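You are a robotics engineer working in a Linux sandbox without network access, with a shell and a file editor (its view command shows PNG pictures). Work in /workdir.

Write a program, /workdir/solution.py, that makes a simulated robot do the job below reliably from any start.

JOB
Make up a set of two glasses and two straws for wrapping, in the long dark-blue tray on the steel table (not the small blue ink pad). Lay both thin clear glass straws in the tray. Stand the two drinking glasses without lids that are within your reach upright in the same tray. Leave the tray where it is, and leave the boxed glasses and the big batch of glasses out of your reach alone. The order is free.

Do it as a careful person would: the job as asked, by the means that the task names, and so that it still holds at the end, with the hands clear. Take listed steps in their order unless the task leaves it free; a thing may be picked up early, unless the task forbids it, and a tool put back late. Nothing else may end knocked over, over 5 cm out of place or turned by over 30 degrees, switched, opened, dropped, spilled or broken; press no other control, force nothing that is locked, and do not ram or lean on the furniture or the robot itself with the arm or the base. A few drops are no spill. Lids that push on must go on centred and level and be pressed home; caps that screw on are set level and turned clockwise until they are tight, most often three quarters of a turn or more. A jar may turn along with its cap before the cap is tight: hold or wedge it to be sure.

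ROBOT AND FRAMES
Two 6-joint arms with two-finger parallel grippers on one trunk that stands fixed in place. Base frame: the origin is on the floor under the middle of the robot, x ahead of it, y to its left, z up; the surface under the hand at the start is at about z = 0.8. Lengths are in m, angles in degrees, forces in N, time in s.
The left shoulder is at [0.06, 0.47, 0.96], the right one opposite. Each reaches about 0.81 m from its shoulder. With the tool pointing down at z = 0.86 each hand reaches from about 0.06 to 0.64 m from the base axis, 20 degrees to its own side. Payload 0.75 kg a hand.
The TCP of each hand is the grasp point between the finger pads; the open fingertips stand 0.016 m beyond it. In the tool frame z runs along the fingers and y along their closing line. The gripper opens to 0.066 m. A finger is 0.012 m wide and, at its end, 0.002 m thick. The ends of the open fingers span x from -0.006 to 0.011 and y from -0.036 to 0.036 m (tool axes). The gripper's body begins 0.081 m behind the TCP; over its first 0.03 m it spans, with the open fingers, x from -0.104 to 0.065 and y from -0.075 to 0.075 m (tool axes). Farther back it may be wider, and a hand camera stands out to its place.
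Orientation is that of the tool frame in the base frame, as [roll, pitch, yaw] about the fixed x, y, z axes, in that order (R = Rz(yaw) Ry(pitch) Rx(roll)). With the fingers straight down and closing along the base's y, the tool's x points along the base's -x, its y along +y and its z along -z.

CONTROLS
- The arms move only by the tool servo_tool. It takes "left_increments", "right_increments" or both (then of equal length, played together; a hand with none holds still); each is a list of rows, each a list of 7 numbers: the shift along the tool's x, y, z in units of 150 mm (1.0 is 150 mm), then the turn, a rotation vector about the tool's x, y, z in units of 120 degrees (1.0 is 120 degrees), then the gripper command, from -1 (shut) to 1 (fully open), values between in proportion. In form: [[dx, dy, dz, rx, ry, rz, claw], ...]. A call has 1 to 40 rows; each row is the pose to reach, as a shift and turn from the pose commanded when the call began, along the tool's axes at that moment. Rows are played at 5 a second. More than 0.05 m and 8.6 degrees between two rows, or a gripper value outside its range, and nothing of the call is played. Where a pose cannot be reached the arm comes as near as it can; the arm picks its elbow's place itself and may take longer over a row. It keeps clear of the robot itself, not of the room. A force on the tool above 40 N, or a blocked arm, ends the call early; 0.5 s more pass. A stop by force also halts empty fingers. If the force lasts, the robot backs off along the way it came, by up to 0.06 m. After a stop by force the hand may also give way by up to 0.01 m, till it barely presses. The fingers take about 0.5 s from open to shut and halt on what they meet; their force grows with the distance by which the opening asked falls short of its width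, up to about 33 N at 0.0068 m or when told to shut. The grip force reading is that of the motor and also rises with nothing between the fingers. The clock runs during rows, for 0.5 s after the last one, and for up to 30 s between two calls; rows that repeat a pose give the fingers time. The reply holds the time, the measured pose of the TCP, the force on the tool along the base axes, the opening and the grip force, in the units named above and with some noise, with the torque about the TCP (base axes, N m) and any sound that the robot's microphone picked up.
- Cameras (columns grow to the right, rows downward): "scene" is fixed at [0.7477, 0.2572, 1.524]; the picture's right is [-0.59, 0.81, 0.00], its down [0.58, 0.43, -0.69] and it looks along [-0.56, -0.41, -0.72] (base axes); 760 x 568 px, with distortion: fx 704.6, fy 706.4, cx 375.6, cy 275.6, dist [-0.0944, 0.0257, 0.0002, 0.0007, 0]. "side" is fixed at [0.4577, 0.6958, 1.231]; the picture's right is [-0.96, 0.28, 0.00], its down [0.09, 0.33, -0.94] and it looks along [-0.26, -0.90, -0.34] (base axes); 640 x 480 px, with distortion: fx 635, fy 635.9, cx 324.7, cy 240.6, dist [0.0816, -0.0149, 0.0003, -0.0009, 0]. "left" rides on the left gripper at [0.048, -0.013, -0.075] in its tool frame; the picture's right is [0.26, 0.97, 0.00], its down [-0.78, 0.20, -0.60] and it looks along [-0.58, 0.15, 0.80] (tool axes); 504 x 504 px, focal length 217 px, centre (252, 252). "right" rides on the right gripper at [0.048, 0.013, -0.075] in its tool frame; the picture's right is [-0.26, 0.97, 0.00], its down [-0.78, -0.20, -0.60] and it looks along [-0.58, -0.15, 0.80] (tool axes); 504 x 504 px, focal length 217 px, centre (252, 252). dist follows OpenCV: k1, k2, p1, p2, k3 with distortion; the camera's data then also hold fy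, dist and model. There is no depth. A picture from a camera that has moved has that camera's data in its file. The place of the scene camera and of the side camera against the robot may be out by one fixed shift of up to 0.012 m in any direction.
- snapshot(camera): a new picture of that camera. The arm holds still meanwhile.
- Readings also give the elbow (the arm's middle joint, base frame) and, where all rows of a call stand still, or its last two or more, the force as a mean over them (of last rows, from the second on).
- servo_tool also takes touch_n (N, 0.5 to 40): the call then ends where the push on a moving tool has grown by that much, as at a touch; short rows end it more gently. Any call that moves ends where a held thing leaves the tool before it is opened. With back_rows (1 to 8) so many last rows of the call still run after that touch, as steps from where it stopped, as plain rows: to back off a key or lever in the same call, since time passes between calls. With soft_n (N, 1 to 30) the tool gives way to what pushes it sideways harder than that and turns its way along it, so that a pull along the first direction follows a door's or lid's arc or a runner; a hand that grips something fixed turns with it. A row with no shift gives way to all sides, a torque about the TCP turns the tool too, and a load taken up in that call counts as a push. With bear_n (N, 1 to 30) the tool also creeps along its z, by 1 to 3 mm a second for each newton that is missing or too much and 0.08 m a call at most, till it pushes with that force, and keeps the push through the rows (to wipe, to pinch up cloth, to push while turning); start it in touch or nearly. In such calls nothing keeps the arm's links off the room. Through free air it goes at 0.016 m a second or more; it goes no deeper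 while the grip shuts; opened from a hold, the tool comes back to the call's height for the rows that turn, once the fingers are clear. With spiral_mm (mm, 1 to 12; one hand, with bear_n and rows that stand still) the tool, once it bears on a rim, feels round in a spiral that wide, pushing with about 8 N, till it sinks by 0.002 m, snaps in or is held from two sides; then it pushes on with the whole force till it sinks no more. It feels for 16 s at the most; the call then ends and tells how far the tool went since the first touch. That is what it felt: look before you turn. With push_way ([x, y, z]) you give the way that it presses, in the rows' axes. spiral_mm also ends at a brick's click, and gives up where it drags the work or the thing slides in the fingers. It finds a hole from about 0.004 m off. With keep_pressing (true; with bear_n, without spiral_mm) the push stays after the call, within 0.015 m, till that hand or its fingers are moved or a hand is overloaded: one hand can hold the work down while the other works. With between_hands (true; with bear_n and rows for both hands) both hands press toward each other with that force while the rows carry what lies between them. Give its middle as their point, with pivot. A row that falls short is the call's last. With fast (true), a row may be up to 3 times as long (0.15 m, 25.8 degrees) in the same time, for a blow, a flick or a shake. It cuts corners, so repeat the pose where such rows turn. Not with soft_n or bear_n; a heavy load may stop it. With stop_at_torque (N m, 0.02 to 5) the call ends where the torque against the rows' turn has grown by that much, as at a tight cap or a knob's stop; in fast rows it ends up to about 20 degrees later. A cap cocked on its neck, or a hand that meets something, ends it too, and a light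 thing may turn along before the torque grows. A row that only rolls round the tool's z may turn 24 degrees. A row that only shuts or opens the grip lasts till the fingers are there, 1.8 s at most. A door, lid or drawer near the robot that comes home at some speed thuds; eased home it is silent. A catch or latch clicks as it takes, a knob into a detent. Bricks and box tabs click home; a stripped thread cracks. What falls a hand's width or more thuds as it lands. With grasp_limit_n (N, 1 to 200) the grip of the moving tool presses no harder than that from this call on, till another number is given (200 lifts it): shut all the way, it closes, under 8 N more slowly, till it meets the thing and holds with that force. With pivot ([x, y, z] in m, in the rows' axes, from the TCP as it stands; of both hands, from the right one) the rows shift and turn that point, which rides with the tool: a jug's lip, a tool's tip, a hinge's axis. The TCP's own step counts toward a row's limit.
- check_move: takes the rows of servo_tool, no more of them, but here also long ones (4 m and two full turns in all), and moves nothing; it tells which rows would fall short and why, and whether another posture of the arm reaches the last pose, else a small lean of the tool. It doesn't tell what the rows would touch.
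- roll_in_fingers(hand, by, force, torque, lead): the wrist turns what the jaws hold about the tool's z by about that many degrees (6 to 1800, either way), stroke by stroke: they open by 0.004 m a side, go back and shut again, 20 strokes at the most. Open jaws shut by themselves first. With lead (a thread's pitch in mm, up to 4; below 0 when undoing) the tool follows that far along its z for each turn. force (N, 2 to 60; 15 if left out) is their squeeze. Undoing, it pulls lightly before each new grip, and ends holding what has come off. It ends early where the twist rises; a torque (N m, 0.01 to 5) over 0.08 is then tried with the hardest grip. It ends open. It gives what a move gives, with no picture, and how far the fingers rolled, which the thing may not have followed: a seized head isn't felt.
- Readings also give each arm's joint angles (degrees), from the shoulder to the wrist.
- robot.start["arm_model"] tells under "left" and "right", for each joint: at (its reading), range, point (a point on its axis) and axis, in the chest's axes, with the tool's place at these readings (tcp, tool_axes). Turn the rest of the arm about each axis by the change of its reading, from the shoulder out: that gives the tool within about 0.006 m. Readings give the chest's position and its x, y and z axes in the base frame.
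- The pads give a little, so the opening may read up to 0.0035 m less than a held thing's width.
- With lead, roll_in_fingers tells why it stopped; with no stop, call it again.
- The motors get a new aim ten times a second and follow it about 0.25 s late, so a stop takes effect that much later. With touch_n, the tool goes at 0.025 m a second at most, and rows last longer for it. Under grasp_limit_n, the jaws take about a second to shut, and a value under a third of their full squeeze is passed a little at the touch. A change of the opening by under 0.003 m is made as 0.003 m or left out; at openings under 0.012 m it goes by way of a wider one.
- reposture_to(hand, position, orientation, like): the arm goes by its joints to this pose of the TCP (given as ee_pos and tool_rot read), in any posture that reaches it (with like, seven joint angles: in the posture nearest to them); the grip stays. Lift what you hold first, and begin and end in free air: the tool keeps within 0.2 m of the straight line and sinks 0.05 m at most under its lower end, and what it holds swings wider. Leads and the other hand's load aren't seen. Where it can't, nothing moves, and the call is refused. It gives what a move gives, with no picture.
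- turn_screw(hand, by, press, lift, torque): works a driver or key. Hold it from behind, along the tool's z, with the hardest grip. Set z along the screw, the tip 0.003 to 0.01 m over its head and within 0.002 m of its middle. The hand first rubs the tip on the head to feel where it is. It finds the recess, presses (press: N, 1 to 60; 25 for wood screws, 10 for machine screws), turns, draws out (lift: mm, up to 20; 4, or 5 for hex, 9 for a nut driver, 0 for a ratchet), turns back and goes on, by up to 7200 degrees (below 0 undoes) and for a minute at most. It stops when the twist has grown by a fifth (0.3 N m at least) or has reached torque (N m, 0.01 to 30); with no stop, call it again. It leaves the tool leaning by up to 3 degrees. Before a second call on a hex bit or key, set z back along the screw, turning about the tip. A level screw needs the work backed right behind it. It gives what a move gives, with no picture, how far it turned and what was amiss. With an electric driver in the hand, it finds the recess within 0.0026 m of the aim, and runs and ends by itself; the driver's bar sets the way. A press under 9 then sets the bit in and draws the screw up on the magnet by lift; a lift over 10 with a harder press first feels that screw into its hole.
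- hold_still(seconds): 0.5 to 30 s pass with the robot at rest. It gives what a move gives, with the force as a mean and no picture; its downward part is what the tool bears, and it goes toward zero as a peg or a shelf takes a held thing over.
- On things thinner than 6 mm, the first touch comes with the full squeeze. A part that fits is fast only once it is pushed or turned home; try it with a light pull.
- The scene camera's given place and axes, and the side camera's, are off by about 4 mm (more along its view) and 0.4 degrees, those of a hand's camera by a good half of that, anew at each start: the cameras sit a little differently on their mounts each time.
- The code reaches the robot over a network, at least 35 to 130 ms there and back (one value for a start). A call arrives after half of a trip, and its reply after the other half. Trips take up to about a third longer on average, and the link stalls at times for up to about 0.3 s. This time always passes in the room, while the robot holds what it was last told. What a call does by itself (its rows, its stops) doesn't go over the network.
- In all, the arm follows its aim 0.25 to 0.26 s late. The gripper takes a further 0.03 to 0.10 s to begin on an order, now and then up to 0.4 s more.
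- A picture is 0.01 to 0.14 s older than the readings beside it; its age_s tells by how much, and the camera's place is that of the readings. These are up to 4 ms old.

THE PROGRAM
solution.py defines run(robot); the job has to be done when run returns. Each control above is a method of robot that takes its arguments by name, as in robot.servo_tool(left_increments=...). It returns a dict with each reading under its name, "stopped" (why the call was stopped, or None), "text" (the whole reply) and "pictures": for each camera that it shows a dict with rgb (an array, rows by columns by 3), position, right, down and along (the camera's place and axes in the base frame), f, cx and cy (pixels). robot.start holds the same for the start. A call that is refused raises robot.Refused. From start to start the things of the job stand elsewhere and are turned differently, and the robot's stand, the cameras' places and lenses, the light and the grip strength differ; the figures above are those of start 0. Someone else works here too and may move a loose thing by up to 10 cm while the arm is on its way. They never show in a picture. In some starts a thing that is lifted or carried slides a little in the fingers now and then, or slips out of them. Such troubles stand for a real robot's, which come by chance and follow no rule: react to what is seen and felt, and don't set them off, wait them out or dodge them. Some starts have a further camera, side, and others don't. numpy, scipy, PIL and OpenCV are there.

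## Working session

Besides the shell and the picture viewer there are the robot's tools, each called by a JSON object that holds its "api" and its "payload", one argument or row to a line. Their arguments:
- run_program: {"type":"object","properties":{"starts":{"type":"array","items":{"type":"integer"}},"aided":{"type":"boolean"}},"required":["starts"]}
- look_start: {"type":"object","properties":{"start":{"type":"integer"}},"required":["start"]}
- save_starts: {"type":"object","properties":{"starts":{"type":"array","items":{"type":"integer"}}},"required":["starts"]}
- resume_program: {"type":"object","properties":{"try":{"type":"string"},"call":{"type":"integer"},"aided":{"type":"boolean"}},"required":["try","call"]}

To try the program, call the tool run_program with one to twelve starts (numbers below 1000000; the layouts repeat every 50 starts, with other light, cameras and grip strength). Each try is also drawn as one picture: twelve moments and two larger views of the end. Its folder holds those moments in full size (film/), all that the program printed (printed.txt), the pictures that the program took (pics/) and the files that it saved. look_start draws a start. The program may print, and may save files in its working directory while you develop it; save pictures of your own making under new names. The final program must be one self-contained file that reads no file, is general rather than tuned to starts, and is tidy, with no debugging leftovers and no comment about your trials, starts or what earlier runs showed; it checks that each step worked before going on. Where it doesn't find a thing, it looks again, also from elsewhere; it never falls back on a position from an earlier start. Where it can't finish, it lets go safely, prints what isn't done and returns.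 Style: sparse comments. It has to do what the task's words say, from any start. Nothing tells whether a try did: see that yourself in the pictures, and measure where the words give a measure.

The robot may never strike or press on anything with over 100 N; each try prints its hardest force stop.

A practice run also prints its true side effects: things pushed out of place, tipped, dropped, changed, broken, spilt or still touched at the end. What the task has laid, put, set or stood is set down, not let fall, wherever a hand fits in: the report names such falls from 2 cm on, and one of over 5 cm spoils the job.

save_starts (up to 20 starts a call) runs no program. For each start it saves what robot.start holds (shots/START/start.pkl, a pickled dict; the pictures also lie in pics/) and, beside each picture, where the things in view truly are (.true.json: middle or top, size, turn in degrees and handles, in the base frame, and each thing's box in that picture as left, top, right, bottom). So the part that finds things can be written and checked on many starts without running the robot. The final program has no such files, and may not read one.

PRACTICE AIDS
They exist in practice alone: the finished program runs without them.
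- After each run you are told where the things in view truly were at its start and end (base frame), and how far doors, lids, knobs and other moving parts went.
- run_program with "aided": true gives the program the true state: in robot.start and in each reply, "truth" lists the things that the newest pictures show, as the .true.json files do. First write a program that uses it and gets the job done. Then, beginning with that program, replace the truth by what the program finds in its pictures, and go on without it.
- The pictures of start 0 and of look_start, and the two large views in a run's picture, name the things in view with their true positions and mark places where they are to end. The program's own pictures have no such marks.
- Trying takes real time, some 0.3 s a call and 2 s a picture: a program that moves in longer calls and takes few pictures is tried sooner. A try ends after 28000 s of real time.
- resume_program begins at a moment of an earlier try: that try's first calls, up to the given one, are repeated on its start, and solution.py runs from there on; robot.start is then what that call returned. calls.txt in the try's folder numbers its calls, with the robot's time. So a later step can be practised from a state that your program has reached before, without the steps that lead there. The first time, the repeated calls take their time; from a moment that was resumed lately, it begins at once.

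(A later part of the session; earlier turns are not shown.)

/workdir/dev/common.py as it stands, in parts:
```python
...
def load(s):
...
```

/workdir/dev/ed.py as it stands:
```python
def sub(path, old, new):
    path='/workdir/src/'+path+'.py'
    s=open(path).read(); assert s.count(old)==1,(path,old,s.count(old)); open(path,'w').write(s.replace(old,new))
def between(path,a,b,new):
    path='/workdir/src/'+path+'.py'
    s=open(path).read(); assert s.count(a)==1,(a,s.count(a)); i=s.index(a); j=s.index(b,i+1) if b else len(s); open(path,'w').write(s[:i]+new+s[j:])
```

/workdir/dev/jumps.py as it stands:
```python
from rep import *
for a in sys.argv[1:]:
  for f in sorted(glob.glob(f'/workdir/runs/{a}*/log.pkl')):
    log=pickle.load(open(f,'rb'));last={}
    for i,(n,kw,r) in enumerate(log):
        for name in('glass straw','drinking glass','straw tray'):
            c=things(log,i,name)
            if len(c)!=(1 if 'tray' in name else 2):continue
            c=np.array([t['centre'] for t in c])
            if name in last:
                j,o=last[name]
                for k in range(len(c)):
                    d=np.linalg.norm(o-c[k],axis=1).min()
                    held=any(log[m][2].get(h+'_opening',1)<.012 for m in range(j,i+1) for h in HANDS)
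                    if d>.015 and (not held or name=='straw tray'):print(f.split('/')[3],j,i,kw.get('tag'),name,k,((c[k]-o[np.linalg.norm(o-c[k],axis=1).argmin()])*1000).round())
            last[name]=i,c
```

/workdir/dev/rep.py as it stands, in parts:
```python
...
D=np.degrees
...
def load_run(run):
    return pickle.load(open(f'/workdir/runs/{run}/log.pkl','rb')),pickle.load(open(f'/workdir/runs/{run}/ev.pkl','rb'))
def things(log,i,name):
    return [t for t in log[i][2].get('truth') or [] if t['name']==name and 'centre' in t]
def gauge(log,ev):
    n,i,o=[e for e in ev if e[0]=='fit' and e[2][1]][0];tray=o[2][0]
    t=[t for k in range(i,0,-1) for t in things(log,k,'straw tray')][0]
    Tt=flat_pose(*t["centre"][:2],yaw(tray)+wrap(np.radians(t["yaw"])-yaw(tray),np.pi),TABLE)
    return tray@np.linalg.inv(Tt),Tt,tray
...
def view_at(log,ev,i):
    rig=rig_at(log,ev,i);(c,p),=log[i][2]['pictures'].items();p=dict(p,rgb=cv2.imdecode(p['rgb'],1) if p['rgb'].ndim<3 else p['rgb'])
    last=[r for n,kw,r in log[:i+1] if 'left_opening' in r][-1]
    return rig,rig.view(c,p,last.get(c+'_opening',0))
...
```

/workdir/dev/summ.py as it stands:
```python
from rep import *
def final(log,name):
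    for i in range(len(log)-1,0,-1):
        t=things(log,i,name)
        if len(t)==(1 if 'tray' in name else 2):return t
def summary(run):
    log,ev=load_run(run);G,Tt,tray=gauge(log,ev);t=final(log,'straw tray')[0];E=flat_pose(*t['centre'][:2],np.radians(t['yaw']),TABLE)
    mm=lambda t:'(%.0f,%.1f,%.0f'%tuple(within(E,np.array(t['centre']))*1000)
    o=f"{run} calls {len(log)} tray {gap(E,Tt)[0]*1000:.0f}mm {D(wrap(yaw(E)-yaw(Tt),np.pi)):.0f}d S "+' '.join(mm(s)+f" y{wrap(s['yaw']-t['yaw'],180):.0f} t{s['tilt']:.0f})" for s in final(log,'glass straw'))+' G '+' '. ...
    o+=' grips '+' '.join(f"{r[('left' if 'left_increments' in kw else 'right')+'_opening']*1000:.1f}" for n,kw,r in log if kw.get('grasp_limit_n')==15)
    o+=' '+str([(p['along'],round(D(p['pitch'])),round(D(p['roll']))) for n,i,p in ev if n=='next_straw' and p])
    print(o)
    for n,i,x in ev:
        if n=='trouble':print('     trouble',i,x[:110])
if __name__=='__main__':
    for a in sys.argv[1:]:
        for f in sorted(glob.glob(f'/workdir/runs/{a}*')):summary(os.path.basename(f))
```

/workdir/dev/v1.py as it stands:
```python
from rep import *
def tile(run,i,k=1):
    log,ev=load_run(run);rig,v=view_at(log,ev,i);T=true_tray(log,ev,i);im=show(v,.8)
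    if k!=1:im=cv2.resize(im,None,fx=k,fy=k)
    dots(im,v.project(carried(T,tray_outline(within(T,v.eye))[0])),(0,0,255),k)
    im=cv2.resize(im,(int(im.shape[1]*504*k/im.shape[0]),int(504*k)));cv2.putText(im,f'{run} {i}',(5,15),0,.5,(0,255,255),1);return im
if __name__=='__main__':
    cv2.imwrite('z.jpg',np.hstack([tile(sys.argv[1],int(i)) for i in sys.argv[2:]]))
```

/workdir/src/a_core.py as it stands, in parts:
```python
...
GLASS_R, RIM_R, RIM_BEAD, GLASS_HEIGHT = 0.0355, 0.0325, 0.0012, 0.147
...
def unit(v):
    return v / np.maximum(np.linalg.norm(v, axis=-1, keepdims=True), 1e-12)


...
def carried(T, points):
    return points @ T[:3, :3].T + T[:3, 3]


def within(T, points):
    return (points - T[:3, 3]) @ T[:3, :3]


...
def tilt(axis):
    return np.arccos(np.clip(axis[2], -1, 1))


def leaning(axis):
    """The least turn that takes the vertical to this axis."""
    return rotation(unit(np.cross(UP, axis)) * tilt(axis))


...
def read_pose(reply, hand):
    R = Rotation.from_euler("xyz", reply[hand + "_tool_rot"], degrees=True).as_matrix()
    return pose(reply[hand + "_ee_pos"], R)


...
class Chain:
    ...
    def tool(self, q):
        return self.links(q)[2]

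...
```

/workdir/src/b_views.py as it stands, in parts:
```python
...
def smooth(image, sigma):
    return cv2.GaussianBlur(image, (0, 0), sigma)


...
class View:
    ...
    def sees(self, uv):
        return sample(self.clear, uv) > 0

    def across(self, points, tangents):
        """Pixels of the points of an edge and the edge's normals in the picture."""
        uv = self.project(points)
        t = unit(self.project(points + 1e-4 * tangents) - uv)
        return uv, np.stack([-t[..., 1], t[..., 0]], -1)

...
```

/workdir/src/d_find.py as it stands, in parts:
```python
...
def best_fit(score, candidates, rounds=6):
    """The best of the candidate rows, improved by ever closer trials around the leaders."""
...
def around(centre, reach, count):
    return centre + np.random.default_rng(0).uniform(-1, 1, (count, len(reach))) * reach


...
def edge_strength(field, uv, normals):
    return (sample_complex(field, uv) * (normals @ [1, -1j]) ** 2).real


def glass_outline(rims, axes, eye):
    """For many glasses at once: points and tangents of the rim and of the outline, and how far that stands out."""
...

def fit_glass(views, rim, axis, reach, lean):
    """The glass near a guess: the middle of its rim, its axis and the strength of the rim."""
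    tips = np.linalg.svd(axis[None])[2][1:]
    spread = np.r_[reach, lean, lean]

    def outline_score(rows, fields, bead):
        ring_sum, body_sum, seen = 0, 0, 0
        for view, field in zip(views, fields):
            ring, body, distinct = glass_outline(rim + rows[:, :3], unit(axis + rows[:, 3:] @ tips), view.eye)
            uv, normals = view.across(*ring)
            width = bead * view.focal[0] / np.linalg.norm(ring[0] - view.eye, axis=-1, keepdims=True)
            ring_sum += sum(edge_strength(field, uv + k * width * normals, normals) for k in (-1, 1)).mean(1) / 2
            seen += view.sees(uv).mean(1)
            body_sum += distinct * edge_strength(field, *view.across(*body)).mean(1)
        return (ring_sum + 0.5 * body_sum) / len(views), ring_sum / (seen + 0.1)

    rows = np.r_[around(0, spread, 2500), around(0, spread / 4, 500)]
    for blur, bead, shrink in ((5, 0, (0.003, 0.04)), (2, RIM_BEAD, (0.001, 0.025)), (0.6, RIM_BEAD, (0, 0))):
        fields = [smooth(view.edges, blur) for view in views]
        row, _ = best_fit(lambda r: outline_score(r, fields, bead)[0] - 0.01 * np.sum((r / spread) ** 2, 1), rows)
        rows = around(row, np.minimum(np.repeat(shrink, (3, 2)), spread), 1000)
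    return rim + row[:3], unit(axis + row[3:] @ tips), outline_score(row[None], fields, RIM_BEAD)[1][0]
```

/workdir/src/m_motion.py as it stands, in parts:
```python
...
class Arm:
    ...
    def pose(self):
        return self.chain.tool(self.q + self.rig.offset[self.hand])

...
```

```bash
cd /workdir/dev; python summ.py 026 | cut -c1-200; python jumps.py 026; python rep.py 026_start28 | tail -n +22 | cut -c1-200
```

```text
026_start23 calls 166 tray 1mm -1d S (-3,-44.6,8 y2 t90) (-1,46.9,8 y0 t5) G (54,3.4,78 t0) (-41,1.5,78 t0) grips 6.8 6.8 [(-0.05, 10, 12), (-0.03, 10, 22)]
026_start24 calls 269 tray 1mm 1d S (-2,-46.1,8 y-1 t30) (2,53.1,8 y0 t120) G (59,-1.9,78 t0) (-41,-1.4,78 t0) grips 7.0 6.6 [(-0.05, 10, 0), (-0.05, 10, 0), (-0.05, 10, 0)]
     trouble 43 the straw is not where it was
026_start25 calls 267 tray 1mm 1d S (-2,-46.3,8 y-1 t30) (-5,43.4,8 y0 t31) G (-55,0.5,78 t0) (41,-0.1,78 t0) grips 6.8 6.8 [(-0.05, 0, 0), (-0.05, 10, 0)]
     trouble 114 the right arm was stopped: stopped in row 5 (right hand): the held thing left the tool; the commanded pose is 
     trouble 164 the right arm was stopped: stopped in row 9 (right hand): the held thing left the tool; the commanded pose is 
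026_start26 calls 202 tray 1mm 0d S (1,44.0,8 y-1 t180) (1,-40.0,8 y0 t91) G (-39,3.0,78 t0) (57,1.0,78 t0) grips 6.6 6.6 [(0, 20, 0), (-0.05, 0, 0), (-0.05, 10, 0)]
     trouble 64 the straw is not where it was
026_start27 calls 162 tray 5mm -1d S (-1,41.0,8 y1 t30) (-2,-46.0,8 y1 t36) G (42,-2.3,78 t0) (-56,-1.0,78 t0) grips 6.9 6.9 [(-0.05, 0, 0), (-0.05, 10, 0)]
026_start28 calls 309 tray 8mm 0d S (-2,-45.0,8 y0 t61) (-2,46.0,8 y1 t35) G (-56,9.0,81 t36) (47,1.0,78 t0) grips 6.9 6.9 [(-0.05, 0, 0), (-0.05, 0, 12)]
     trouble 124 the left arm was stopped: stopped in row 10 (left hand): the held thing left the tool; the commanded pose is n
     trouble 236 nothing more can be moved
     trouble 272 nothing more can be moved
026_start29 calls 171 tray 1mm 0d S (0,50.4,8 y-1 t1) (0,-45.4,8 y0 t32) G (42,0.8,78 t0) (-53,0.5,78 t0) grips 6.6 6.6 [(-0.05, 0, 0), (-0.03, 10, 0)]
026_start30 calls 207 tray 2mm 2d S (4,45.9,8 y0 t30) (-2,-45.0,8 y0 t122) G (-41,-0.3,78 t0) (55,-1.0,78 t0) grips 6.6 6.6 [(-0.05, 10, 0), (-0.05, 20, 0), (-0.05, 30, 0)]
     trouble 43 the straw is not where it was
026_start26 61 62 approach glass straw 0 [ 32. -60.   0.]
026_start30 40 41 approach glass straw 1 [ 15. -65.   0.]
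77 tray_from [ 1 -1] 1.0
77 refit_straw held_along str 0.27 share 0.68 err [-3 1 -0.2] guess err [5 0 -0.6]
88 straws_in_tray 0.37 [ -1 -47] 0.26 [-3 43]
88 next_glass cost=3.0 arm=right glass=[-172  116] spot=[-40  -3] pitch=10 yaw=49 spot_yaw=48
91 fit_glass str 0.48 err [ 2 -2  0] t0.6/0 guess [2 1 0] t0.0/0
92 fit_glass str 0.75 err [-1  0 -3] t0.3/0 guess [ 0 -1  0] t0.0/0
98 fit_glass str 0.55 err [-1 -1 -1] t0.2/0 guess [3 3 0] t0.4/0
101 fit_glass str 0.52 err [ 0 -1 -3] t0.8/0 guess [-1 -1 -1] t0.1/0
101 tray_from [-1 -1] 0.6
106 fit_glass str 0.50 err [ 0  0 -3] t0.1/1 guess [ 0  0 -3] t0.1/1
106 tray_from [-1 -2] 0.6
110 fit_glass str 0.68 err [-1  0 -2] t0.4/0 guess [2 1 0] t0.0/0
110 next_glass cost=3.393 arm=left glass=[186 -41] spot=[55 -1] pitch=20 yaw=-40 spot_yaw=-68
113 fit_glass str 0.70 err [ 0 -1  0] t0.1/0 guess [-1  0  0] t0.0/0
114 fit_glass str 0.62 err [ 0  1 -1] t0.3/0 guess [2 1 0] t0.0/0
122   pic left g(173,-34,93 t15)
122 fit_glass str 0.45 err [-3 -1 -3] t12.4/15 guess [-10 -13 -10] t0.4/15
124 STOP stopped in row 10 (left hand): the held thing left the tool; the comma
124 trouble the left arm was stopped: stopped in row 10 (left hand): the held thing left the tool; the commanded pose is now the measured one
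164 fit 18 learn=False share 0.22 d[325 140]
164 find_glasses 0.38 [-56  -5] 0.13 [  8 -10]
164 fit_glass str 0.48 err [ 0  1 -3] t0.8/0 guess [-2  1  2] t0.0/0
164 straws_in_tray 0.28 [-7 42] 0.21 [ -7 -47]
164 survey s[-7 42]z8 s[ -7 -47]z8 g[-56  -3]t0 laid 2 standing 1
200 fit 18 learn=False share 0.22 d[325 140]
200 find_glasses 0.37 [-56  -5] 0.12 [ 11 -10]
200 fit_glass str 0.54 err [ 2  0 -4] t0.3/0 guess [-2  1  2] t0.0/0
200 straws_in_tray 0.29 [-7 42] 0.23 [ -6 -47]
200 survey s[-7 42]z8 s[ -6 -47]z8 g[-55  -1]t0 laid 2 standing 1
236 fit 18 learn=False share 0.21 d[306 139]
236 find_glasses 0.39 [-57  -6] 0.11 [  4 -12]
236 fit_glass str 0.55 err [ 1  0 -3] t0.5/0 guess [-3  2  2] t0.0/0
236 straws_in_tray 0.28 [-7 42] 0.21 [ -7 -48]
236 survey s[-7 42]z8 s[ -7 -48]z8 g[-55  -2]t0 laid 2 standing 1
236 next_glass None
236 trouble nothing more can be moved
272 fit 18 learn=False share 0.19 d[306 139]
272 find_glasses 0.37 [-56  -6] 0.10 [  8 -10]
272 fit_glass str 0.52 err [ 0  1 -2] t0.3/0 guess [-3  1  2] t0.0/0
272 straws_in_tray 0.28 [-7 42] 0.23 [ -6 -47]
272 survey s[-7 42]z8 s[ -6 -47]z8 g[-56  -4]t0 laid 2 standing 1
272 next_glass None
272 trouble nothing more can be moved
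308 fit 18 learn=False share 0.22 d[306 139]
308 find_glasses 0.36 [-56  -6] 0.13 [-56   2]
308 fit_glass str 0.54 err [ 0  1 -2] t0.5/0 guess [-3  1  2] t0.0/0
308 straws_in_tray 0.27 [-7 42] 0.25 [ -6 -47]
308 survey s[-7 42]z8 s[ -6 -47]z8 g[-55  -3]t0 laid 2 standing 1
```

```bash
cd /workdir/dev; python rep.py 026_start28 113 130 | cut -c1-170; python rep.py 026_start25 104 116 | cut -c1-170;  python rep.py 026_start25 154 168 | cut -c1-170; python v1.py 026_start28 114 122 273
```

```text
== 026_start28
113 fit_glass str 0.70 err [ 0 -1  0] t0.1/0 guess [-1  0  0] t0.0/0
114 fit_glass str 0.62 err [ 0  1 -1] t0.3/0 guess [2 1 0] t0.0/0
115     pick_glass l n2 tip [159 -28 163] op 30.0 F15 
116     pick_glass l n2 tip [161 -25 158] op 30.0 F13 
117     pick_glass l n2 tip [158 -26 162] op 30.0 F10 
118     pick_glass l n7 tip [159 -27 128] op 30.0 F8 
119     pick_glass l n2 tip [159 -27 126] op 30.0 F19 
120     pick_glass l n6 tip [158 -27 126] op 3.9 F15 g(185,-51,76 t4)
121     pick_glass l n7 tip [159 -27 155] op 7.5 F12 g(177,-37,96 t11)
122   pic left g(173,-34,93 t15)
122 fit_glass str 0.45 err [-3 -1 -3] t12.4/15 guess [-10 -13 -10] t0.4/15
123     move_glass l n8 tip [160 -25 159] op 2.7 F21 s(-4,42,8 y0 t60) s(-4,-48,8 y0 t35) g(194,-53,92 t10) g(-43,-4,78) t(-5,-2,11 y0)
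124 STOP stopped in row 10 (left hand): the held thing left the tool; the comma
124     move_glass l n10 tip [ 41  26 166] op 0.0 F11 s(-6,43,8 y0 t61) s(-6,-48,8 y1 t35) g(48,-11,81 t36) g(-55,-3,78) t(-8,-2,11 y0)
124 trouble the left arm was stopped: stopped in row 10 (left hand): the held thing left the tool; the commanded pose is now the measured one
125     let_go l n4 tip [ 41  26 166] op 24.0 F10 
127     let_go l n8 tip [ 42  26 216] op 24.0 F24 
== 026_start25
104 fit_glass str 0.67 err [ 1 -3  0] t0.6/0 guess [ 4 -2  0] t0.0/0
104 next_glass cost=7.183 arm=right glass=[-202   79] spot=[-125  220] pitch=15 yaw=58 spot_yaw=60
105     approach l n14 tip [344 228 284] op 26.2 F13 
106     approach r n16 tip [-177  103  161] op 30.0 F9 
107 fit_glass str 0.49 err [ 2 -1 -3] t1.2/0 guess [3 1 0] t0.0/0
107 fit_glass str 0.51 err [ 1 -5 -1] t0.2/0 guess [ 1 -3  0] t0.0/0
108 fit_glass str 0.65 err [2 0 0] t0.2/0 guess [3 1 0] t0.0/0
109     pick_glass r n2 tip [-178  100  161] op 30.0 F12 
110     pick_glass r n7 tip [-178  102  125] op 30.0 F8 
111     pick_glass r n6 tip [-178  102  125] op 3.8 F7 g(-201,76,74 t1)
112     pick_glass r n7 tip [-178  101  155] op 3.8 F10 g(-201,74,104 t2)
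113 fit_glass str 0.50 err [ 2  0 -1] t2.0/2 guess [6 1 1] t0.6/2
114 STOP stopped in row 5 (right hand): the held thing left the tool; the comma
114     move_glass r n12 tip [-150  158  157] op 0.0 F6 g(-202,80,74)
114 trouble the right arm was stopped: stopped in row 5 (right hand): the held thing left the tool; the commanded pose is now the measured one
115     let_go r n4 tip [-150  158  157] op 23.9 F7 
== 026_start25
154 find_glasses 0.46 [-201   83] 0.34 [56 -2]
154 fit_glass str 0.61 err [ 2  0 -1] t0.1/0 guess [ 3 -1 -2] t0.0/0
154 fit_glass str 0.46 err [-2 -3  1] t0.8/0 guess [-3 -2  2] t0.0/0
154 straws_in_tray 0.30 [ 2 47] 0.22 [  4 -42]
154 survey s[ 2 47]z8 s[  4 -42]z8 g[-202   82]t0 g[56 -1]t0 laid 2 standing 1
154 next_glass cost=7.212 arm=right glass=[-202   82] spot=[-125  219] pitch=15 yaw=58 spot_yaw=59
155     approach r n15 tip [-178  104  161] op 29.6 F8 
156 fit_glass str 0.49 err [ 3  0 -3] t1.2/0 guess [2 0 0] t0.0/0
156 fit_glass str 0.52 err [ 0 -4 -2] t0.3/0 guess [-3 -3  0] t0.0/0
157 fit_glass str 0.65 err [ 2  0 -1] t0.2/0 guess [2 0 0] t0.0/0
158     pick_glass r n7 tip [-177  106  125] op 29.6 F6 
159     pick_glass r n2 tip [-178  106  125] op 29.6 F17 
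160     pick_glass r n2 tip [-179  105  127] op 29.6 F6 
161     pick_glass r n6 tip [-179  104  127] op 3.0 F5 g(-201,79,74)
162     pick_glass r n7 tip [-179  104  157] op 3.0 F11 g(-202,80,104)
163   pic right g(-202,79,104)
163 fit_glass str 0.55 err [ 2  0 -1] t0.7/0 guess [ 4  1 -1] t0.3/0
164 STOP stopped in row 9 (right hand): the held thing left the tool; the comma
164     move_glass r n11 tip [-112  225  160] op 0.0 F7 g(-139,170,76 t3)
164 trouble the right arm was stopped: stopped in row 9 (right hand): the held thing left the tool; the commanded pose is now the measured one
165     let_go r n4 tip [-113  225  161] op 23.9 F4 g(-143,169,74)
167     let_go r n8 tip [-113  225  209] op 23.9 F9 
```

View /workdir/dev/z.jpg

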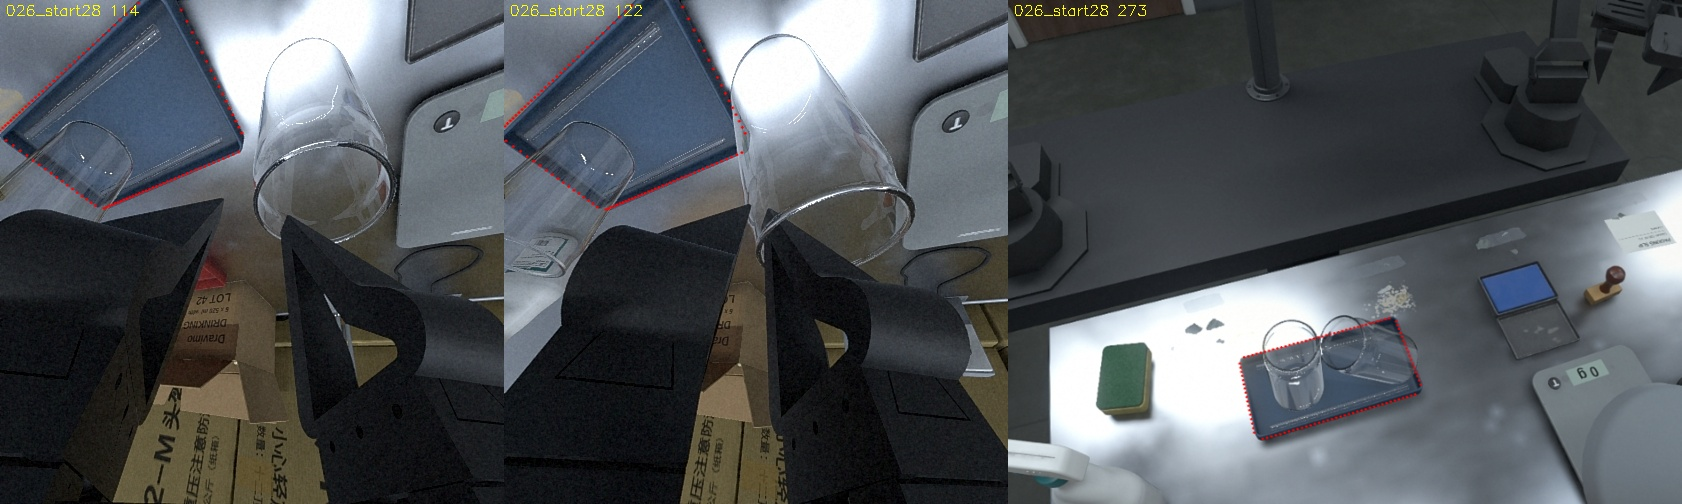

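```bash
cd /workdir/dev; cat > slides.py <<'EOF'
from rep import *
tot={'drinking glass':[0,0],'glass straw':[0,0]}
for a in sys.argv[1:]:
  for f in sorted(glob.glob(f'/workdir/runs/{a}*/log.pkl')):
    log=pickle.load(open(f,'rb'));hold=None
    for i,(n,kw,r) in enumerate(log):
        if 'grasp_limit_n' in kw:
            h='left' if 'left_increments' in kw else 'right';name='glass straw' if kw['grasp_limit_n']==15 else 'drinking glass';hold=[h,name,r['clock'],None,[],i];tot[name][0]+=1
        if hold and 'left_opening' in r:
            h,name,t0,ref,rows,i0=hold;T=read_pose(r,h);c=things(log,i,name);op=r[h+'_opening']
            c=[t for t in c if np.linalg.norm(np.array(t['centre'])-T[:3,3])<.11]
            rel=within(T,np.array(min(c,key=lambda t:np.linalg.norm(np.array(t['centre'])-T[:3,3]))['centre'])) if c else None
            if ref is None and rel is not None:hold[3]=ref=rel
            released=n=='servo_tool' and kw[h+'_increments'][-1][6]>-.99 if h+'_increments' in kw else False
            if not released:rows.append((r['clock']-t0,op*1000,np.linalg.norm(rel-ref)*1000 if rel is not None else -1,r[h+'_gripper_force'],'X' if r['stopped'] else ''))
            else:
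                tot[name][1]+=rows[-1][0]
                if max(x[2] for x in rows)>9 or np.ptp([x[1] for x in rows])>1.5:print(f.split('/')[3],i0,name[-5:],' '.join(f'{t:.1f}s/{o:.1f}/{d:.0f}/{g:.0f}{x}' for t,o,d,g,x in rows))
                hold=None
print(tot)
EOF
python slides.py 012 024 025 026 | cut -c1-260
```

```text
012_start2 46 straw 0.0s/6.7/0/21 1.8s/6.7/1/20 5.0s/6.7/6/21 8.0s/6.7/10/21 9.6s/6.7/10/20 11.1s/6.7/10/20
012_start2 66 straw 0.0s/6.8/0/18 1.8s/6.8/1/18 5.2s/6.8/5/17 8.0s/6.8/9/18 9.6s/6.8/10/18 11.2s/6.8/9/18
012_start3 66 straw 0.0s/6.9/0/17 2.0s/6.9/2/17 6.5s/6.9/4/16 9.2s/6.9/9/17 10.2s/6.9/8/16 11.2s/6.9/9/17 12.7s/6.9/8/17 14.3s/6.9/9/17
012_start4 70 glass 0.0s/3.2/0/33 2.0s/3.2/1/33 3.8s/3.2/1/33 7.2s/3.2/9/33 8.6s/3.2/10/33 9.6s/3.2/10/33 11.3s/3.2/10/33 12.8s/3.2/10/33 13.9s/3.2/10/33 15.7s/3.2/10/33
012_start4 93 straw 0.0s/6.7/0/24 1.7s/6.7/2/24 4.8s/0.0/34/26X
012_start5 46 straw 0.0s/6.7/0/24 1.7s/6.7/2/24 4.1s/6.7/4/24 6.8s/6.7/12/24 7.8s/6.7/12/24 9.4s/6.7/12/24 11.0s/6.7/11/24
012_start7 68 straw 0.0s/6.6/0/18 1.8s/6.6/2/18 5.2s/6.6/15/17 8.1s/6.6/19/18 9.7s/6.6/19/18 10.6s/6.6/19/18 12.2s/6.6/20/18
012_start8 151 straw 0.0s/6.9/0/15 1.8s/6.9/55/16 4.0s/6.9/55/16 6.7s/6.9/55/16 8.3s/6.9/56/15 9.3s/6.9/55/16 10.2s/6.9/55/16 11.2s/6.9/55/15 12.8s/6.9/55/15
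024_start12 177 straw 0.0s/9.9/0/14 1.8s/10.2/2/14 3.7s/10.2/2/14 6.3s/10.2/7/15 7.9s/10.9/8/16 8.9s/10.9/8/17 10.4s/11.5/9/17
024_start13 49 straw 0.0s/6.7/0/25 1.8s/6.7/1/25 5.2s/6.7/3/25 7.8s/6.7/9/25 8.8s/6.7/8/25 9.8s/6.7/9/25 11.3s/6.7/9/25 12.9s/6.7/10/24
024_start13 112 straw 0.0s/6.7/0/25 1.8s/6.7/1/25 9.6s/6.7/22/26 12.5s/6.7/26/25 14.1s/6.7/25/25 15.0s/6.7/25/25 16.6s/6.7/24/25
024_start13 210 glass 0.0s/4.7/0/33 1.9s/3.8/13/33 3.8s/3.8/12/33 7.6s/3.8/10/33 8.9s/3.8/10/33 9.9s/3.8/10/34 11.6s/3.8/10/33 13.0s/3.8/10/33 14.7s/3.8/8/33
024_start16 91 glass 0.0s/3.8/0/33 2.1s/3.8/1/33 4.1s/0.0/49/25X
025_start12 118 glass 0.0s/3.4/0/26 2.0s/3.4/1/26 4.0s/3.4/1/27 6.5s/0.0/-1/21X
025_start13 70 straw 0.0s/6.6/0/27 1.8s/6.6/1/28 5.6s/6.6/8/28 8.1s/6.6/13/28 9.8s/6.6/14/27 11.4s/6.6/14/27
025_start22 95 glass 0.0s/3.0/0/23 2.0s/2.7/18/23 4.3s/2.7/18/23 7.3s/2.7/17/23 8.8s/2.7/18/23 10.7s/2.7/18/23 12.1s/2.7/17/23 13.9s/2.7/17/24
026_start24 192 glass 0.0s/4.9/0/33 2.0s/4.3/9/33 4.6s/4.3/9/33 5.6s/4.3/9/33 7.8s/4.3/9/33 8.8s/4.3/10/33 9.7s/4.3/9/33 11.5s/4.1/9/33 13.9s/4.1/9/33 14.8s/4.1/9/33 16.6s/4.1/9/33
026_start25 70 straw 0.0s/6.8/0/18 1.8s/6.8/1/18 5.0s/6.8/6/18 7.6s/6.8/13/18 9.4s/6.8/11/18 10.4s/6.8/10/18 12.0s/6.8/8/18
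026_start25 111 glass 0.0s/3.8/0/23 2.0s/3.8/1/23 4.5s/0.0/-1/18X
026_start25 161 glass 0.0s/3.0/0/23 1.9s/3.0/1/23 5.1s/0.0/-1/18X
026_start28 120 glass 0.0s/3.9/0/30 2.1s/7.5/19/3 5.0s/2.7/27/30 8.0s/0.0/47/24X
{'drinking glass': [85, 1147.1999999999994], 'glass straw': [77, 952.2999999999997]}
```

```bash
cd /workdir/dev; python rep.py 025_start22 92 108 | cut -c1-150; python rep.py 024_start13 207 216 | cut -c1-150;python rep.py 026_start24 189 197 | cut -c1-150; python rep.py 024_start16 89 97 | cut -c1-150
```

```text
== 025_start22
92     pick_glass r n7 tip [-187  114  126] op 30.0 F7 
93     pick_glass r n2 tip [-189  112  125] op 30.0 F8 
94     pick_glass r n2 tip [-188  112  127] op 30.0 F10 
95     pick_glass r n6 tip [-187  112  128] op 3.0 F4 g(-212,89,76 t2)
96     pick_glass r n7 tip [-187  113  155] op 2.7 F12 g(-210,93,85 t1)
97 fit_glass str 0.52 err [-2 -2  0] t1.3/1 guess [  0   0 -18] t0.3/1
98     move_glass r n6 tip [-191  116  175] op 2.7 F11 g(-215,95,106)
99     move_glass r n12 tip [-43  23 177] op 2.7 F23 g(-58,-3,109)
100 fit_glass str 0.53 err [-1 -2  0] t0.2/0 guess [-2 -2  1] t0.2/0
100 tray_from [ 0 -2] -0.1
101     move_glass r n2 tip [-40  23 178] op 2.7 F26 g(-55,-4,109)
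102     move_glass r n6 tip [-40  25 159] op 2.7 F16 g(-54,-2,90)
103 fit_glass str 0.53 err [ 0 -2 -1] t0.2/0 guess [-1 -2 -1] t0.0/0
103 tray_from [ 0 -2] -0.0
104     move_glass r n2 tip [-40  25 159] op 2.7 F9 
105     move_glass r n6 tip [-39  23 146] op 2.7 F20 g(-54,-4,78 t1)
106     move_glass r n4 tip [-39  22 146] op 25.7 F7 g(-55,-4,78)
107     move_glass r n8 tip [-39  22 191] op 25.7 F9 
108 fit_glass str 0.63 err [ 0 -2  0] t0.2/0 guess [ 0 -1  0] t0.0/0
108 next_glass cost=3.072 arm=left glass=[196 164] spot=[39 -6] pitch=10 yaw=-51 spot_yaw=-78
== 024_start13
207     pick_glass l n2 tip [-173  232  161] op 29.8 F22 
208     pick_glass l n2 tip [-173  235  162] op 29.8 F22 
209     pick_glass l n7 tip [-173  234  125] op 29.8 F7 
210     pick_glass l n6 tip [-173  234  125] op 4.7 F6 g(-159,205,75 t1)
211     pick_glass l n7 tip [-173  233  157] op 3.8 F9 g(-166,202,96 t4)
212 fit_glass str 0.54 err [ 1 -4 -5] t4.4/4 guess [  3 -10  -8] t0.3/4
213     move_glass l n5 tip [-171  236  164] op 3.8 F21 g(-159,208,103 t1)
214     move_glass l n16 tip [-63   5 167] op 3.8 F22 g(-48,-22,109)
215 fit_glass str 0.53 err [ 2 -3 -2] t0.8/0 guess [ 1 -4 -1] t0.2/0
215 tray_from [ -1 -12] 6.9
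216     move_glass l n2 tip [-59   8 162] op 3.8 F31 g(-43,-18,104 t2)
== 026_start24
189     pick_glass l n2 tip [-26  35 170] op 29.9 F26 
190     pick_glass l n7 tip [-27  34 134] op 29.9 F8 
191     pick_glass l n2 tip [-27  34 132] op 29.9 F15 
192     pick_glass l n6 tip [-27  35 130] op 4.9 F20 g(-31,1,79 t2)
193     pick_glass l n7 tip [-25  34 161] op 4.3 F11 g(-36,-5,113 t8)
194   pic left g(-36,-4,113 t8)
194 fit_glass str 0.31 err [-11   2  -2] t11.6/8 guess [6 6 6] t0.3/8
195     move_glass l n8 tip [-20  33 162] op 4.3 F28 g(-22,-0,110 t5)
196     move_glass l n2 tip [-32  28 163] op 4.3 F31 g(-34,-5,110 t6)
197 fit_glass str 0.26 err [-10  -5   3] t4.0/6 guess [-9  2  0] t0.4/6
197 fit 1 learn=False share 0.37 d[-1  1]
197 tray_from [-1  1] 0.4
== 024_start16
89     pick_glass r n7 tip [ 11 239 125] op 30.0 F8 
90     pick_glass r n2 tip [ 13 239 126] op 30.0 F7 
91     pick_glass r n6 tip [ 14 239 127] op 3.8 F8 g(-10,215,75 t1)
92     pick_glass r n7 tip [ 13 241 155] op 3.8 F12 g(-12,217,104 t1)
93 fit_glass str 0.42 err [ 1 -2  1] t2.3/1 guess [3 1 0] t0.6/1
94 STOP stopped in row 2 (right hand): the held thing left the tool; the comma
94     move_glass r n2 tip [ 11 241 162] op 0.0 F2 g(15,238,74)
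94 trouble the right arm was stopped: stopped in row 2 (right hand): the held thing left the tool; the commanded pose is now the measured one
95     let_go r n4 tip [ 10 240 162] op 24.0 F3 
97     let_go r n8 tip [ 10 240 208] op 24.0 F11 
```

```bash
cd /workdir/dev; python rep.py 026_start24 | sed -n '5,8p;30,62p' | cut -c1-150; python rep.py 026_start24 128 150 | grep -v fit_glass | cut -c1-150
```

```text
40 fit_glass str 0.77 err [-4  0  0] t0.2/0 guess [-3 -1 -2] t0.0/0
40 fit_glass str 0.52 err [ 0  1 -2] t0.8/0 guess [ 2  2 -2] t0.0/0
40 straws_in_tray 0.00 [13 55] -0.00 [ 6 50]
40 straws_at 0.48 [215  51] 0.47 [170  43]
84 refit_straw confirm_straw str 0.41 share 0.77 err [-6 -1 -0.2] guess err [-14 -1 -0.2]
92 tray_from [1 0] -0.1
92 refit_straw held_along str 0.39 share 0.89 err [-2 -1 0.3] guess err [-16 0 0.3]
100 straws_in_tray 0.39 [ 2 43] 0.00 [ 3 49]
100 next_straw cost=1.195 arm=left straw=[214  49] along=-0.05 pitch=10 roll=0 aperture=0.032 lane=-1 facing=-1
103 fit_glass str 0.66 err [ 0 -2 -1] t0.5/0 guess [-4  0  0] t0.0/0
103 fit_glass str 0.40 err [ 3 -3  1] t2.0/0 guess [2 1 0] t0.0/0
104 refit_straw confirm_straw str 0.42 share 0.77 err [-4 -1 -0.3] guess err [1 -2 0.6]
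106 refit_straw confirm_straw str 0.43 share 0.77 err [-5 -1 -0.3] guess err [1 -1 -0.3]
114 tray_from [-3 -2] 0.3
114 refit_straw held_along str 0.43 share 0.85 err [-1 -1 -0.9] guess err [-0 -1 -1.3]
122 straws_in_tray 0.43 [ -4 -47] 0.40 [ 1 43]
122 next_glass cost=3.052 arm=left glass=[  11 -135] spot=[52 -1] pitch=10 yaw=-26 spot_yaw=-56
125 fit_glass str 0.66 err [ 0 -2 -1] t0.5/0 guess [-4  0  0] t0.0/0
126 fit_glass str 0.74 err [-2  1 -1] t0.1/0 guess [2 1 0] t0.0/0
131 fit_glass str 0.51 err [-3  1  0] t1.6/2 guess [2 1 1] t0.3/2
134 fit_glass str 0.47 err [ 0  2 -1] t0.5/0 guess [-1  1  0] t0.3/0
134 tray_from [-4  0] 0.8
137 fit_glass str 0.47 err [ 0  2 -1] t0.3/1 guess [-1  2 -1] t0.2/1
137 tray_from [-1  0] 0.8
142 fit_glass str 0.67 err [-6  2  0] t4.0/0 guess [-1  0  0] t0.0/0
142 next_glass cost=8.044 arm=right glass=[117 249] spot=[193 166] pitch=10 yaw=46 spot_yaw=59
145 fit_glass str 0.37 err [ 0 -1 -1] t0.6/0 guess [-1  2  0] t0.0/0
146 fit_glass str 0.77 err [-4  0  0] t0.1/0 guess [-4  0  0] t0.0/0
150 fit_glass str 0.54 err [-5 -1  1] t1.0/1 guess [-1  0  2] t0.8/1
153 fit_glass str 0.51 err [-3  0  0] t0.2/0 guess [-3  0  1] t0.2/0
156 fit_glass str 0.52 err [-3  0  0] t0.3/0 guess [-3  0  0] t0.4/0
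160 fit_glass str 0.77 err [-3  0  0] t0.2/0 guess [-3  1  0] t0.0/0
160 next_glass cost=5.044 arm=left glass=[193 165] spot=[-44  -3] pitch=25 yaw=-63 spot_yaw=-35
163 fit_glass str 0.38 err [ 0 -1 -1] t0.6/0 guess [-1  2  0] t0.0/0
163 fit_glass str 0.42 err [ 2 -1 -1] t1.3/0 guess [-3  0  0] t0.0/0
164 fit_glass str 0.59 err [0 2 1] t0.4/0 guess [-3  0  0] t0.0/0
170 fit_glass str 0.46 err [0 2 1] t4.0/3 guess [ 6 -1  1] t0.6/3
== 026_start24
128     pick_glass l n7 tip [  17 -106  126] op 29.8 F8 
129     pick_glass l n6 tip [  17 -105  126] op 2.4 F8 g(5,-136,75 t2)
130     pick_glass l n7 tip [  18 -106  156] op 2.4 F10 g(6,-137,105 t2)
132     move_glass l n2 tip [  21 -106  156] op 2.4 F20 g(9,-136,105)
133     move_glass l n10 tip [ 79  16 161] op 2.4 F25 g(53,-3,109)
134 tray_from [-4  0] 0.8
135     move_glass l n2 tip [ 77  17 160] op 2.4 F23 g(52,-2,109)
136     move_glass l n6 tip [ 77  16 140] op 2.4 F6 g(52,-3,88 t1)
137 tray_from [-1  0] 0.8
138     move_glass l n2 tip [ 79  17 140] op 2.4 F27 g(54,-2,88 t1)
139     move_glass l n6 tip [ 79  18 129] op 2.4 F21 g(54,-0,78)
140     move_glass l n4 tip [ 79  19 129] op 26.4 F3 
141     move_glass l n8 tip [ 79  19 174] op 26.4 F8 
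142 next_glass cost=8.044 arm=right glass=[117 249] spot=[193 166] pitch=10 yaw=46 spot_yaw=59
143     approach l n15 tip [ 302 -292  285] op 26.4 F11 
144     approach r n14 tip [139 226 162] op 29.9 F7 
147     pick_glass r n7 tip [140 227 124] op 29.9 F6 
148     pick_glass r n6 tip [140 227 124] op 3.7 F8 g(119,250,74)
149     pick_glass r n7 tip [139 228 153] op 3.7 F11 g(119,252,104 t1)
```

```bash
cd /workdir/dev; python rep.py 026_start24 186 206 | cut -c1-150; python v1.py 026_start24 142 194 197
```

```text
== 026_start24
186 fit_glass str 0.53 err [-1  0  0] t0.6/0 guess [-9 -1 -1] t5.8/0
187     pick_glass l n2 tip [-26  34 171] op 29.9 F13 
188     pick_glass l n2 tip [-26  33 164] op 29.9 F9 
189     pick_glass l n2 tip [-26  35 170] op 29.9 F26 
190     pick_glass l n7 tip [-27  34 134] op 29.9 F8 
191     pick_glass l n2 tip [-27  34 132] op 29.9 F15 
192     pick_glass l n6 tip [-27  35 130] op 4.9 F20 g(-31,1,79 t2)
193     pick_glass l n7 tip [-25  34 161] op 4.3 F11 g(-36,-5,113 t8)
194   pic left g(-36,-4,113 t8)
194 fit_glass str 0.31 err [-11   2  -2] t11.6/8 guess [6 6 6] t0.3/8
195     move_glass l n8 tip [-20  33 162] op 4.3 F28 g(-22,-0,110 t5)
196     move_glass l n2 tip [-32  28 163] op 4.3 F31 g(-34,-5,110 t6)
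197 fit_glass str 0.26 err [-10  -5   3] t4.0/6 guess [-9  2  0] t0.4/6
197 fit 1 learn=False share 0.37 d[-1  1]
197 tray_from [-1  1] 0.4
198     move_glass l n5 tip [-26  35 164] op 4.3 F29 g(-29,4,110 t4)
199     move_glass l n2 tip [-27  35 169] op 4.3 F12 g(-30,4,115 t4)
200     move_glass l n2 tip [-27  34 165] op 4.3 F25 g(-30,4,111 t4)
201     move_glass l n6 tip [-29  34 150] op 4.1 F7 g(-32,4,96 t4)
202 fit_glass str 0.23 err [-22 -11  -1] t9.8/4 guess [-11  -5   3] t0.3/4
202 fit 1 learn=False share 0.28 d[0 1]
202 tray_from [-3 -1] 0.6
203     move_glass l n7 tip [-29  34 150] op 4.1 F13 g(56,-0,78) g(-24,8,93 t13)
204     move_glass l n2 tip [-28  34 150] op 4.1 F30 g(58,-1,78) g(-23,9,93 t13)
205     move_glass l n6 tip [-28  35 139] op 4.1 F13 s(1,52,8 y1 t112) g(-24,10,83 t13)
206     move_glass l n4 tip [-27  35 139] op 26.2 F18 s(1,52,8 y1 t114) g(-14,12,79 t2)
```

View /workdir/dev/z.jpg

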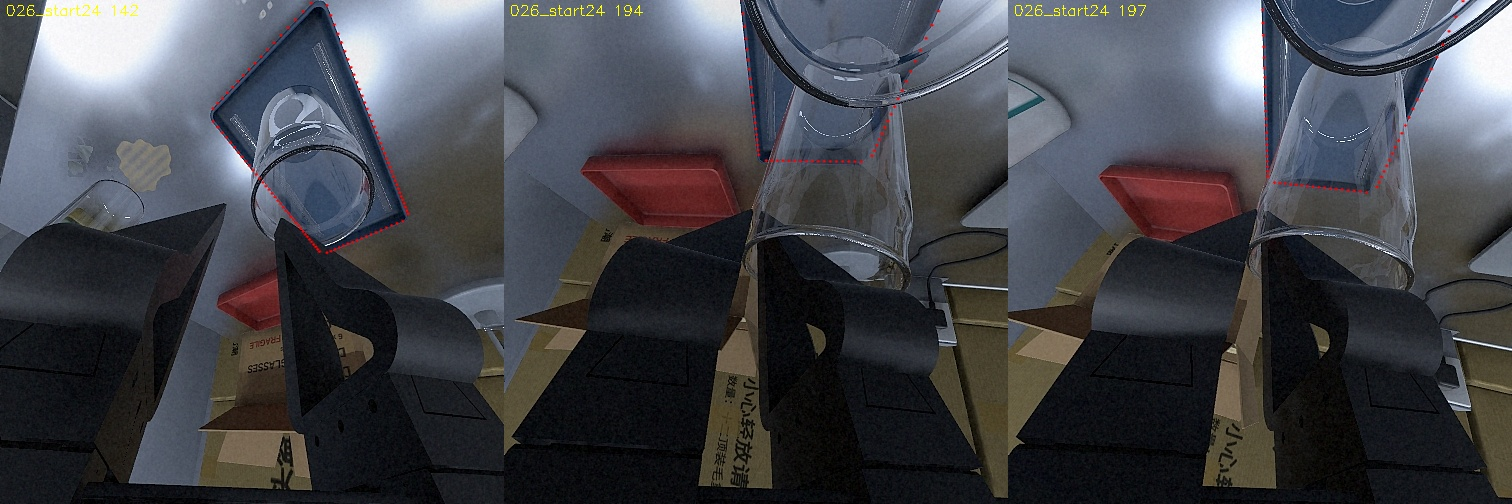

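```bash
cd /workdir/dev; cat > t_gstat.py <<'EOF'
from rep import *
R={}
for a in sys.argv[1:]:
  for f in sorted(glob.glob(f'/workdir/runs/{a}*')):
    run=os.path.basename(f);log,ev=load_run(run);G,Tt,tray=gauge(log,ev)
    for n,i,o in ev:
        if n=='fit_glass':
            tag=log[i][1].get('tag');(g,ga,reach,lean),(rim,axis,s)=o;c=things(log,i,'drinking glass')
            if not c:continue
            p=carried(np.linalg.inv(G),rim-.073*axis);t=min(c,key=lambda t:np.linalg.norm(p-t['centre']))
            key=('held' if reach[2]>.02 else 'confirm' if reach[0]>.015 else 'survey' if reach[2]>.005 else 'check')
            R.setdefault(key,[]).append((s,np.linalg.norm((t['centre']-p)[:2])*1000,abs(D(tilt(axis))-t.get('tilt',0)),run,i))
for k,v in R.items():
    A=np.array([x[:3] for x in v]);np.set_printoptions(precision=2);print(k,len(v),'str',np.percentile(A[:,0],[0,2,10,50]),'err',np.percentile(A[:,1],[50,90,98,100]),'tilt',np.percentile(A[:,2],[50,90,98,100]))
    print('   ','; '.join(f'{s:.2f} {e:.0f}mm {t:.1f} {r[:3]}_{r[9:]}:{i}' for s,e,t,r,i in v if s<.33 or t>2.5 or e>7)[:900])
EOF
python t_gstat.py 012 024 025 026
```

```text
survey 185 str [0.35 0.39 0.47 0.57] err [1.76 3.31 4.02 4.18] tilt [0.39 0.91 1.34 1.81]
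    
check 101 str [0.34 0.36 0.42 0.58] err [1.91 4.81 6.37 6.89] tilt [0.4  1.24 2.05 2.07]
    
held 244 str [0.23 0.29 0.38 0.47] err [ 1.91  4.27  7.76 24.68] tilt [0.55 0.98 2.64 5.85]
    0.29 0mm 0.7 012_7:90; 0.27 1mm 0.5 024_10:121; 0.31 0mm 0.8 024_12:321; 0.25 1mm 0.5 024_12:324; 0.26 8mm 3.3 024_16:144; 0.30 4mm 0.7 024_16:147; 0.30 4mm 1.9 024_16:150; 0.32 2mm 1.4 024_16:170; 0.43 7mm 0.7 024_17:138; 0.32 0mm 0.5 024_21:123; 0.33 3mm 0.6 025_1:146; 0.49 8mm 1.5 025_12:179; 0.30 3mm 1.1 026_23:96; 0.44 10mm 3.3 026_24:178; 0.31 11mm 3.6 026_24:194; 0.26 11mm 2.0 026_24:197; 0.23 25mm 5.8 026_24:202; 0.40 2mm 2.6 026_24:226; 0.45 3mm 2.6 026_28:122
confirm 117 str [0.39 0.5  0.54 0.65] err [ 2.11  3.73  7.27 15.7 ] tilt [0.39 1.08 3.8  8.71]
    0.67 6mm 2.7 024_16:156; 0.72 4mm 3.0 024_17:102; 0.51 8mm 3.4 024_21:128; 0.67 7mm 4.0 026_24:142; 0.60 9mm 5.8 026_24:183; 0.39 16mm 8.7 026_24:208; 0.60 4mm 2.6 026_26:144
```

```bash
cd /workdir/dev; python - <<'EOF'
from ed import *
between('d_find','def fit_glass(',None,'''def glass_scores(views, fields, rims, axes, bead):
    """For many glasses at once: how well the whole outline shows, and how well the rim does where it is in sight."""
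    ring_sum, body_sum, seen = 0, 0, 0
    for view, field in zip(views, fields):
        ring, body, distinct = glass_outline(rims, axes, view.eye)
        uv, normals = view.across(*ring)
        width = bead * view.focal[0] / np.linalg.norm(ring[0] - view.eye, axis=-1, keepdims=True)
        ring_sum += sum(edge_strength(field, uv + k * width * normals, normals) for k in (-1, 1)).mean(1) / 2
        seen += view.sees(uv).mean(1)
        body_sum += distinct * edge_strength(field, *view.across(*body)).mean(1)
    return (ring_sum + 0.5 * body_sum) / len(views), ring_sum / (seen + 0.1)


def fit_glass(views, rim, axis, reach, lean, faith=0.0):
    """The glass near a guess: the middle of its rim, its axis and the rim's strength. Faith favours the given axis."""
    tips = np.linalg.svd(axis[None])[2][1:]
    spread = np.r_[reach, lean, lean]

    def placed(rows):
        return rim + rows[:, :3], unit(axis + rows[:, 3:] @ tips)

    def score(rows):
        stray = 0.01 * np.sum((rows / spread) ** 2, 1) - faith * np.exp(-np.sum((rows[:, 3:] / 0.04) ** 2, 1))
        return glass_scores(views, fields, *placed(rows), bead)[0] - stray

    rows = np.r_[around(0, spread, 2500), around(0, spread / 4, 500)]
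    for blur, bead, shrink in ((5, 0, (0.003, 0.04)), (2, RIM_BEAD, (0.001, 0.025)), (0.6, RIM_BEAD, (0, 0))):
        fields = [smooth(view.edges, blur) for view in views]
        row, _ = best_fit(score, rows)
        rows = around(row, np.minimum(np.repeat(shrink, (3, 2)), spread), 1000)
    rims, axes = placed(row[None])
    return rims[0], axes[0], glass_scores(views, fields, rims, axes, RIM_BEAD)[1][0]
''')
EOF
cat > t_gheld.py <<'EOF'
from rep import *
from multiprocessing import Pool
def one(f):
    run=os.path.basename(f);log,ev=load_run(run);G,Tt,tray=gauge(log,ev);out=[];held={}
    for n,i,o in ev:
        if n=='fit_glass' and o[0][2][2]>.02:
            g,ga,reach,lean=o[0][:4];c=things(log,i,'drinking glass');rig,v=view_at(log,ev,i);row=[]
            first=log[i-1][1].get('tag')=='pick_glass'
            for k,faith in enumerate((0,.02,.05)):
                if first:held[k]=np.linalg.inv(v.tool)@pose(g,leaning(ga))
                rim,axis,s=fit_glass([v],*(v.tool@held[k])[:3,[3,2]].T,reach,lean,faith*(not first));held[k]=np.linalg.inv(v.tool)@pose(rim,leaning(axis))
                p=carried(np.linalg.inv(G),rim-.073*axis);t=min(c,key=lambda t:np.linalg.norm(p-t['centre']))
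                row+=[s,np.linalg.norm((t['centre']-p)[:2])*1000,abs(D(tilt(axis))-t.get('tilt',0))]
            out.append((row,f'{run[:3]}_{run[9:]}:{i}{"f" if first else ""}'))
    return out
if __name__=='__main__':
    with Pool(2) as p:R=sum(p.map(one,[f for a in sys.argv[1:] for f in sorted(glob.glob(f'/workdir/runs/{a}*'))]),[])
    A=np.array([r for r,_ in R]);np.set_printoptions(precision=2);print(np.percentile(A,[50,90,98],axis=0))
    for r,n in R:
        if max(r[2::3])>2 or max(r[1::3])>7.5:print(n,np.round(r,2))
EOF
OMP_NUM_THREADS=1 python t_gheld.py 024 025 026
```

```text
[[0.46 2.04 0.61 0.46 1.97 0.59 0.46 2.04 0.56]
 [0.54 4.59 1.09 0.54 4.26 1.03 0.54 4.35 0.98]
 [0.58 9.08 2.97 0.58 7.44 2.79 0.58 7.51 2.78]]
024_16:144f [0.26 7.85 3.26 0.26 7.85 3.26 0.26 7.85 3.26]
024_16:150 [0.3  4.27 1.91 0.2  2.26 2.93 0.2  2.26 2.91]
024_17:138 [0.43 7.04 0.67 0.37 7.   1.01 0.39 9.57 1.26]
025_12:179 [0.49 7.75 1.51 0.46 4.77 0.78 0.48 2.12 0.33]
026_24:178 [ 0.44 10.22  3.29  0.45  1.15  0.42  0.45  1.33  0.42]
026_24:194f [ 0.31 10.72  3.62  0.31 10.72  3.62  0.31 10.72  3.62]
026_24:197 [ 0.26 11.5   1.96  0.25  8.29  4.54  0.27  7.15  5.22]
026_24:202 [ 0.23 24.68  5.85  0.31 13.44  1.72  0.32 10.58  0.78]
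026_24:226 [0.4  2.5  2.65 0.44 1.95 1.12 0.38 1.61 0.56]
026_28:122f [0.45 2.9  2.64 0.45 2.9  2.64 0.45 2.9  2.64]
```

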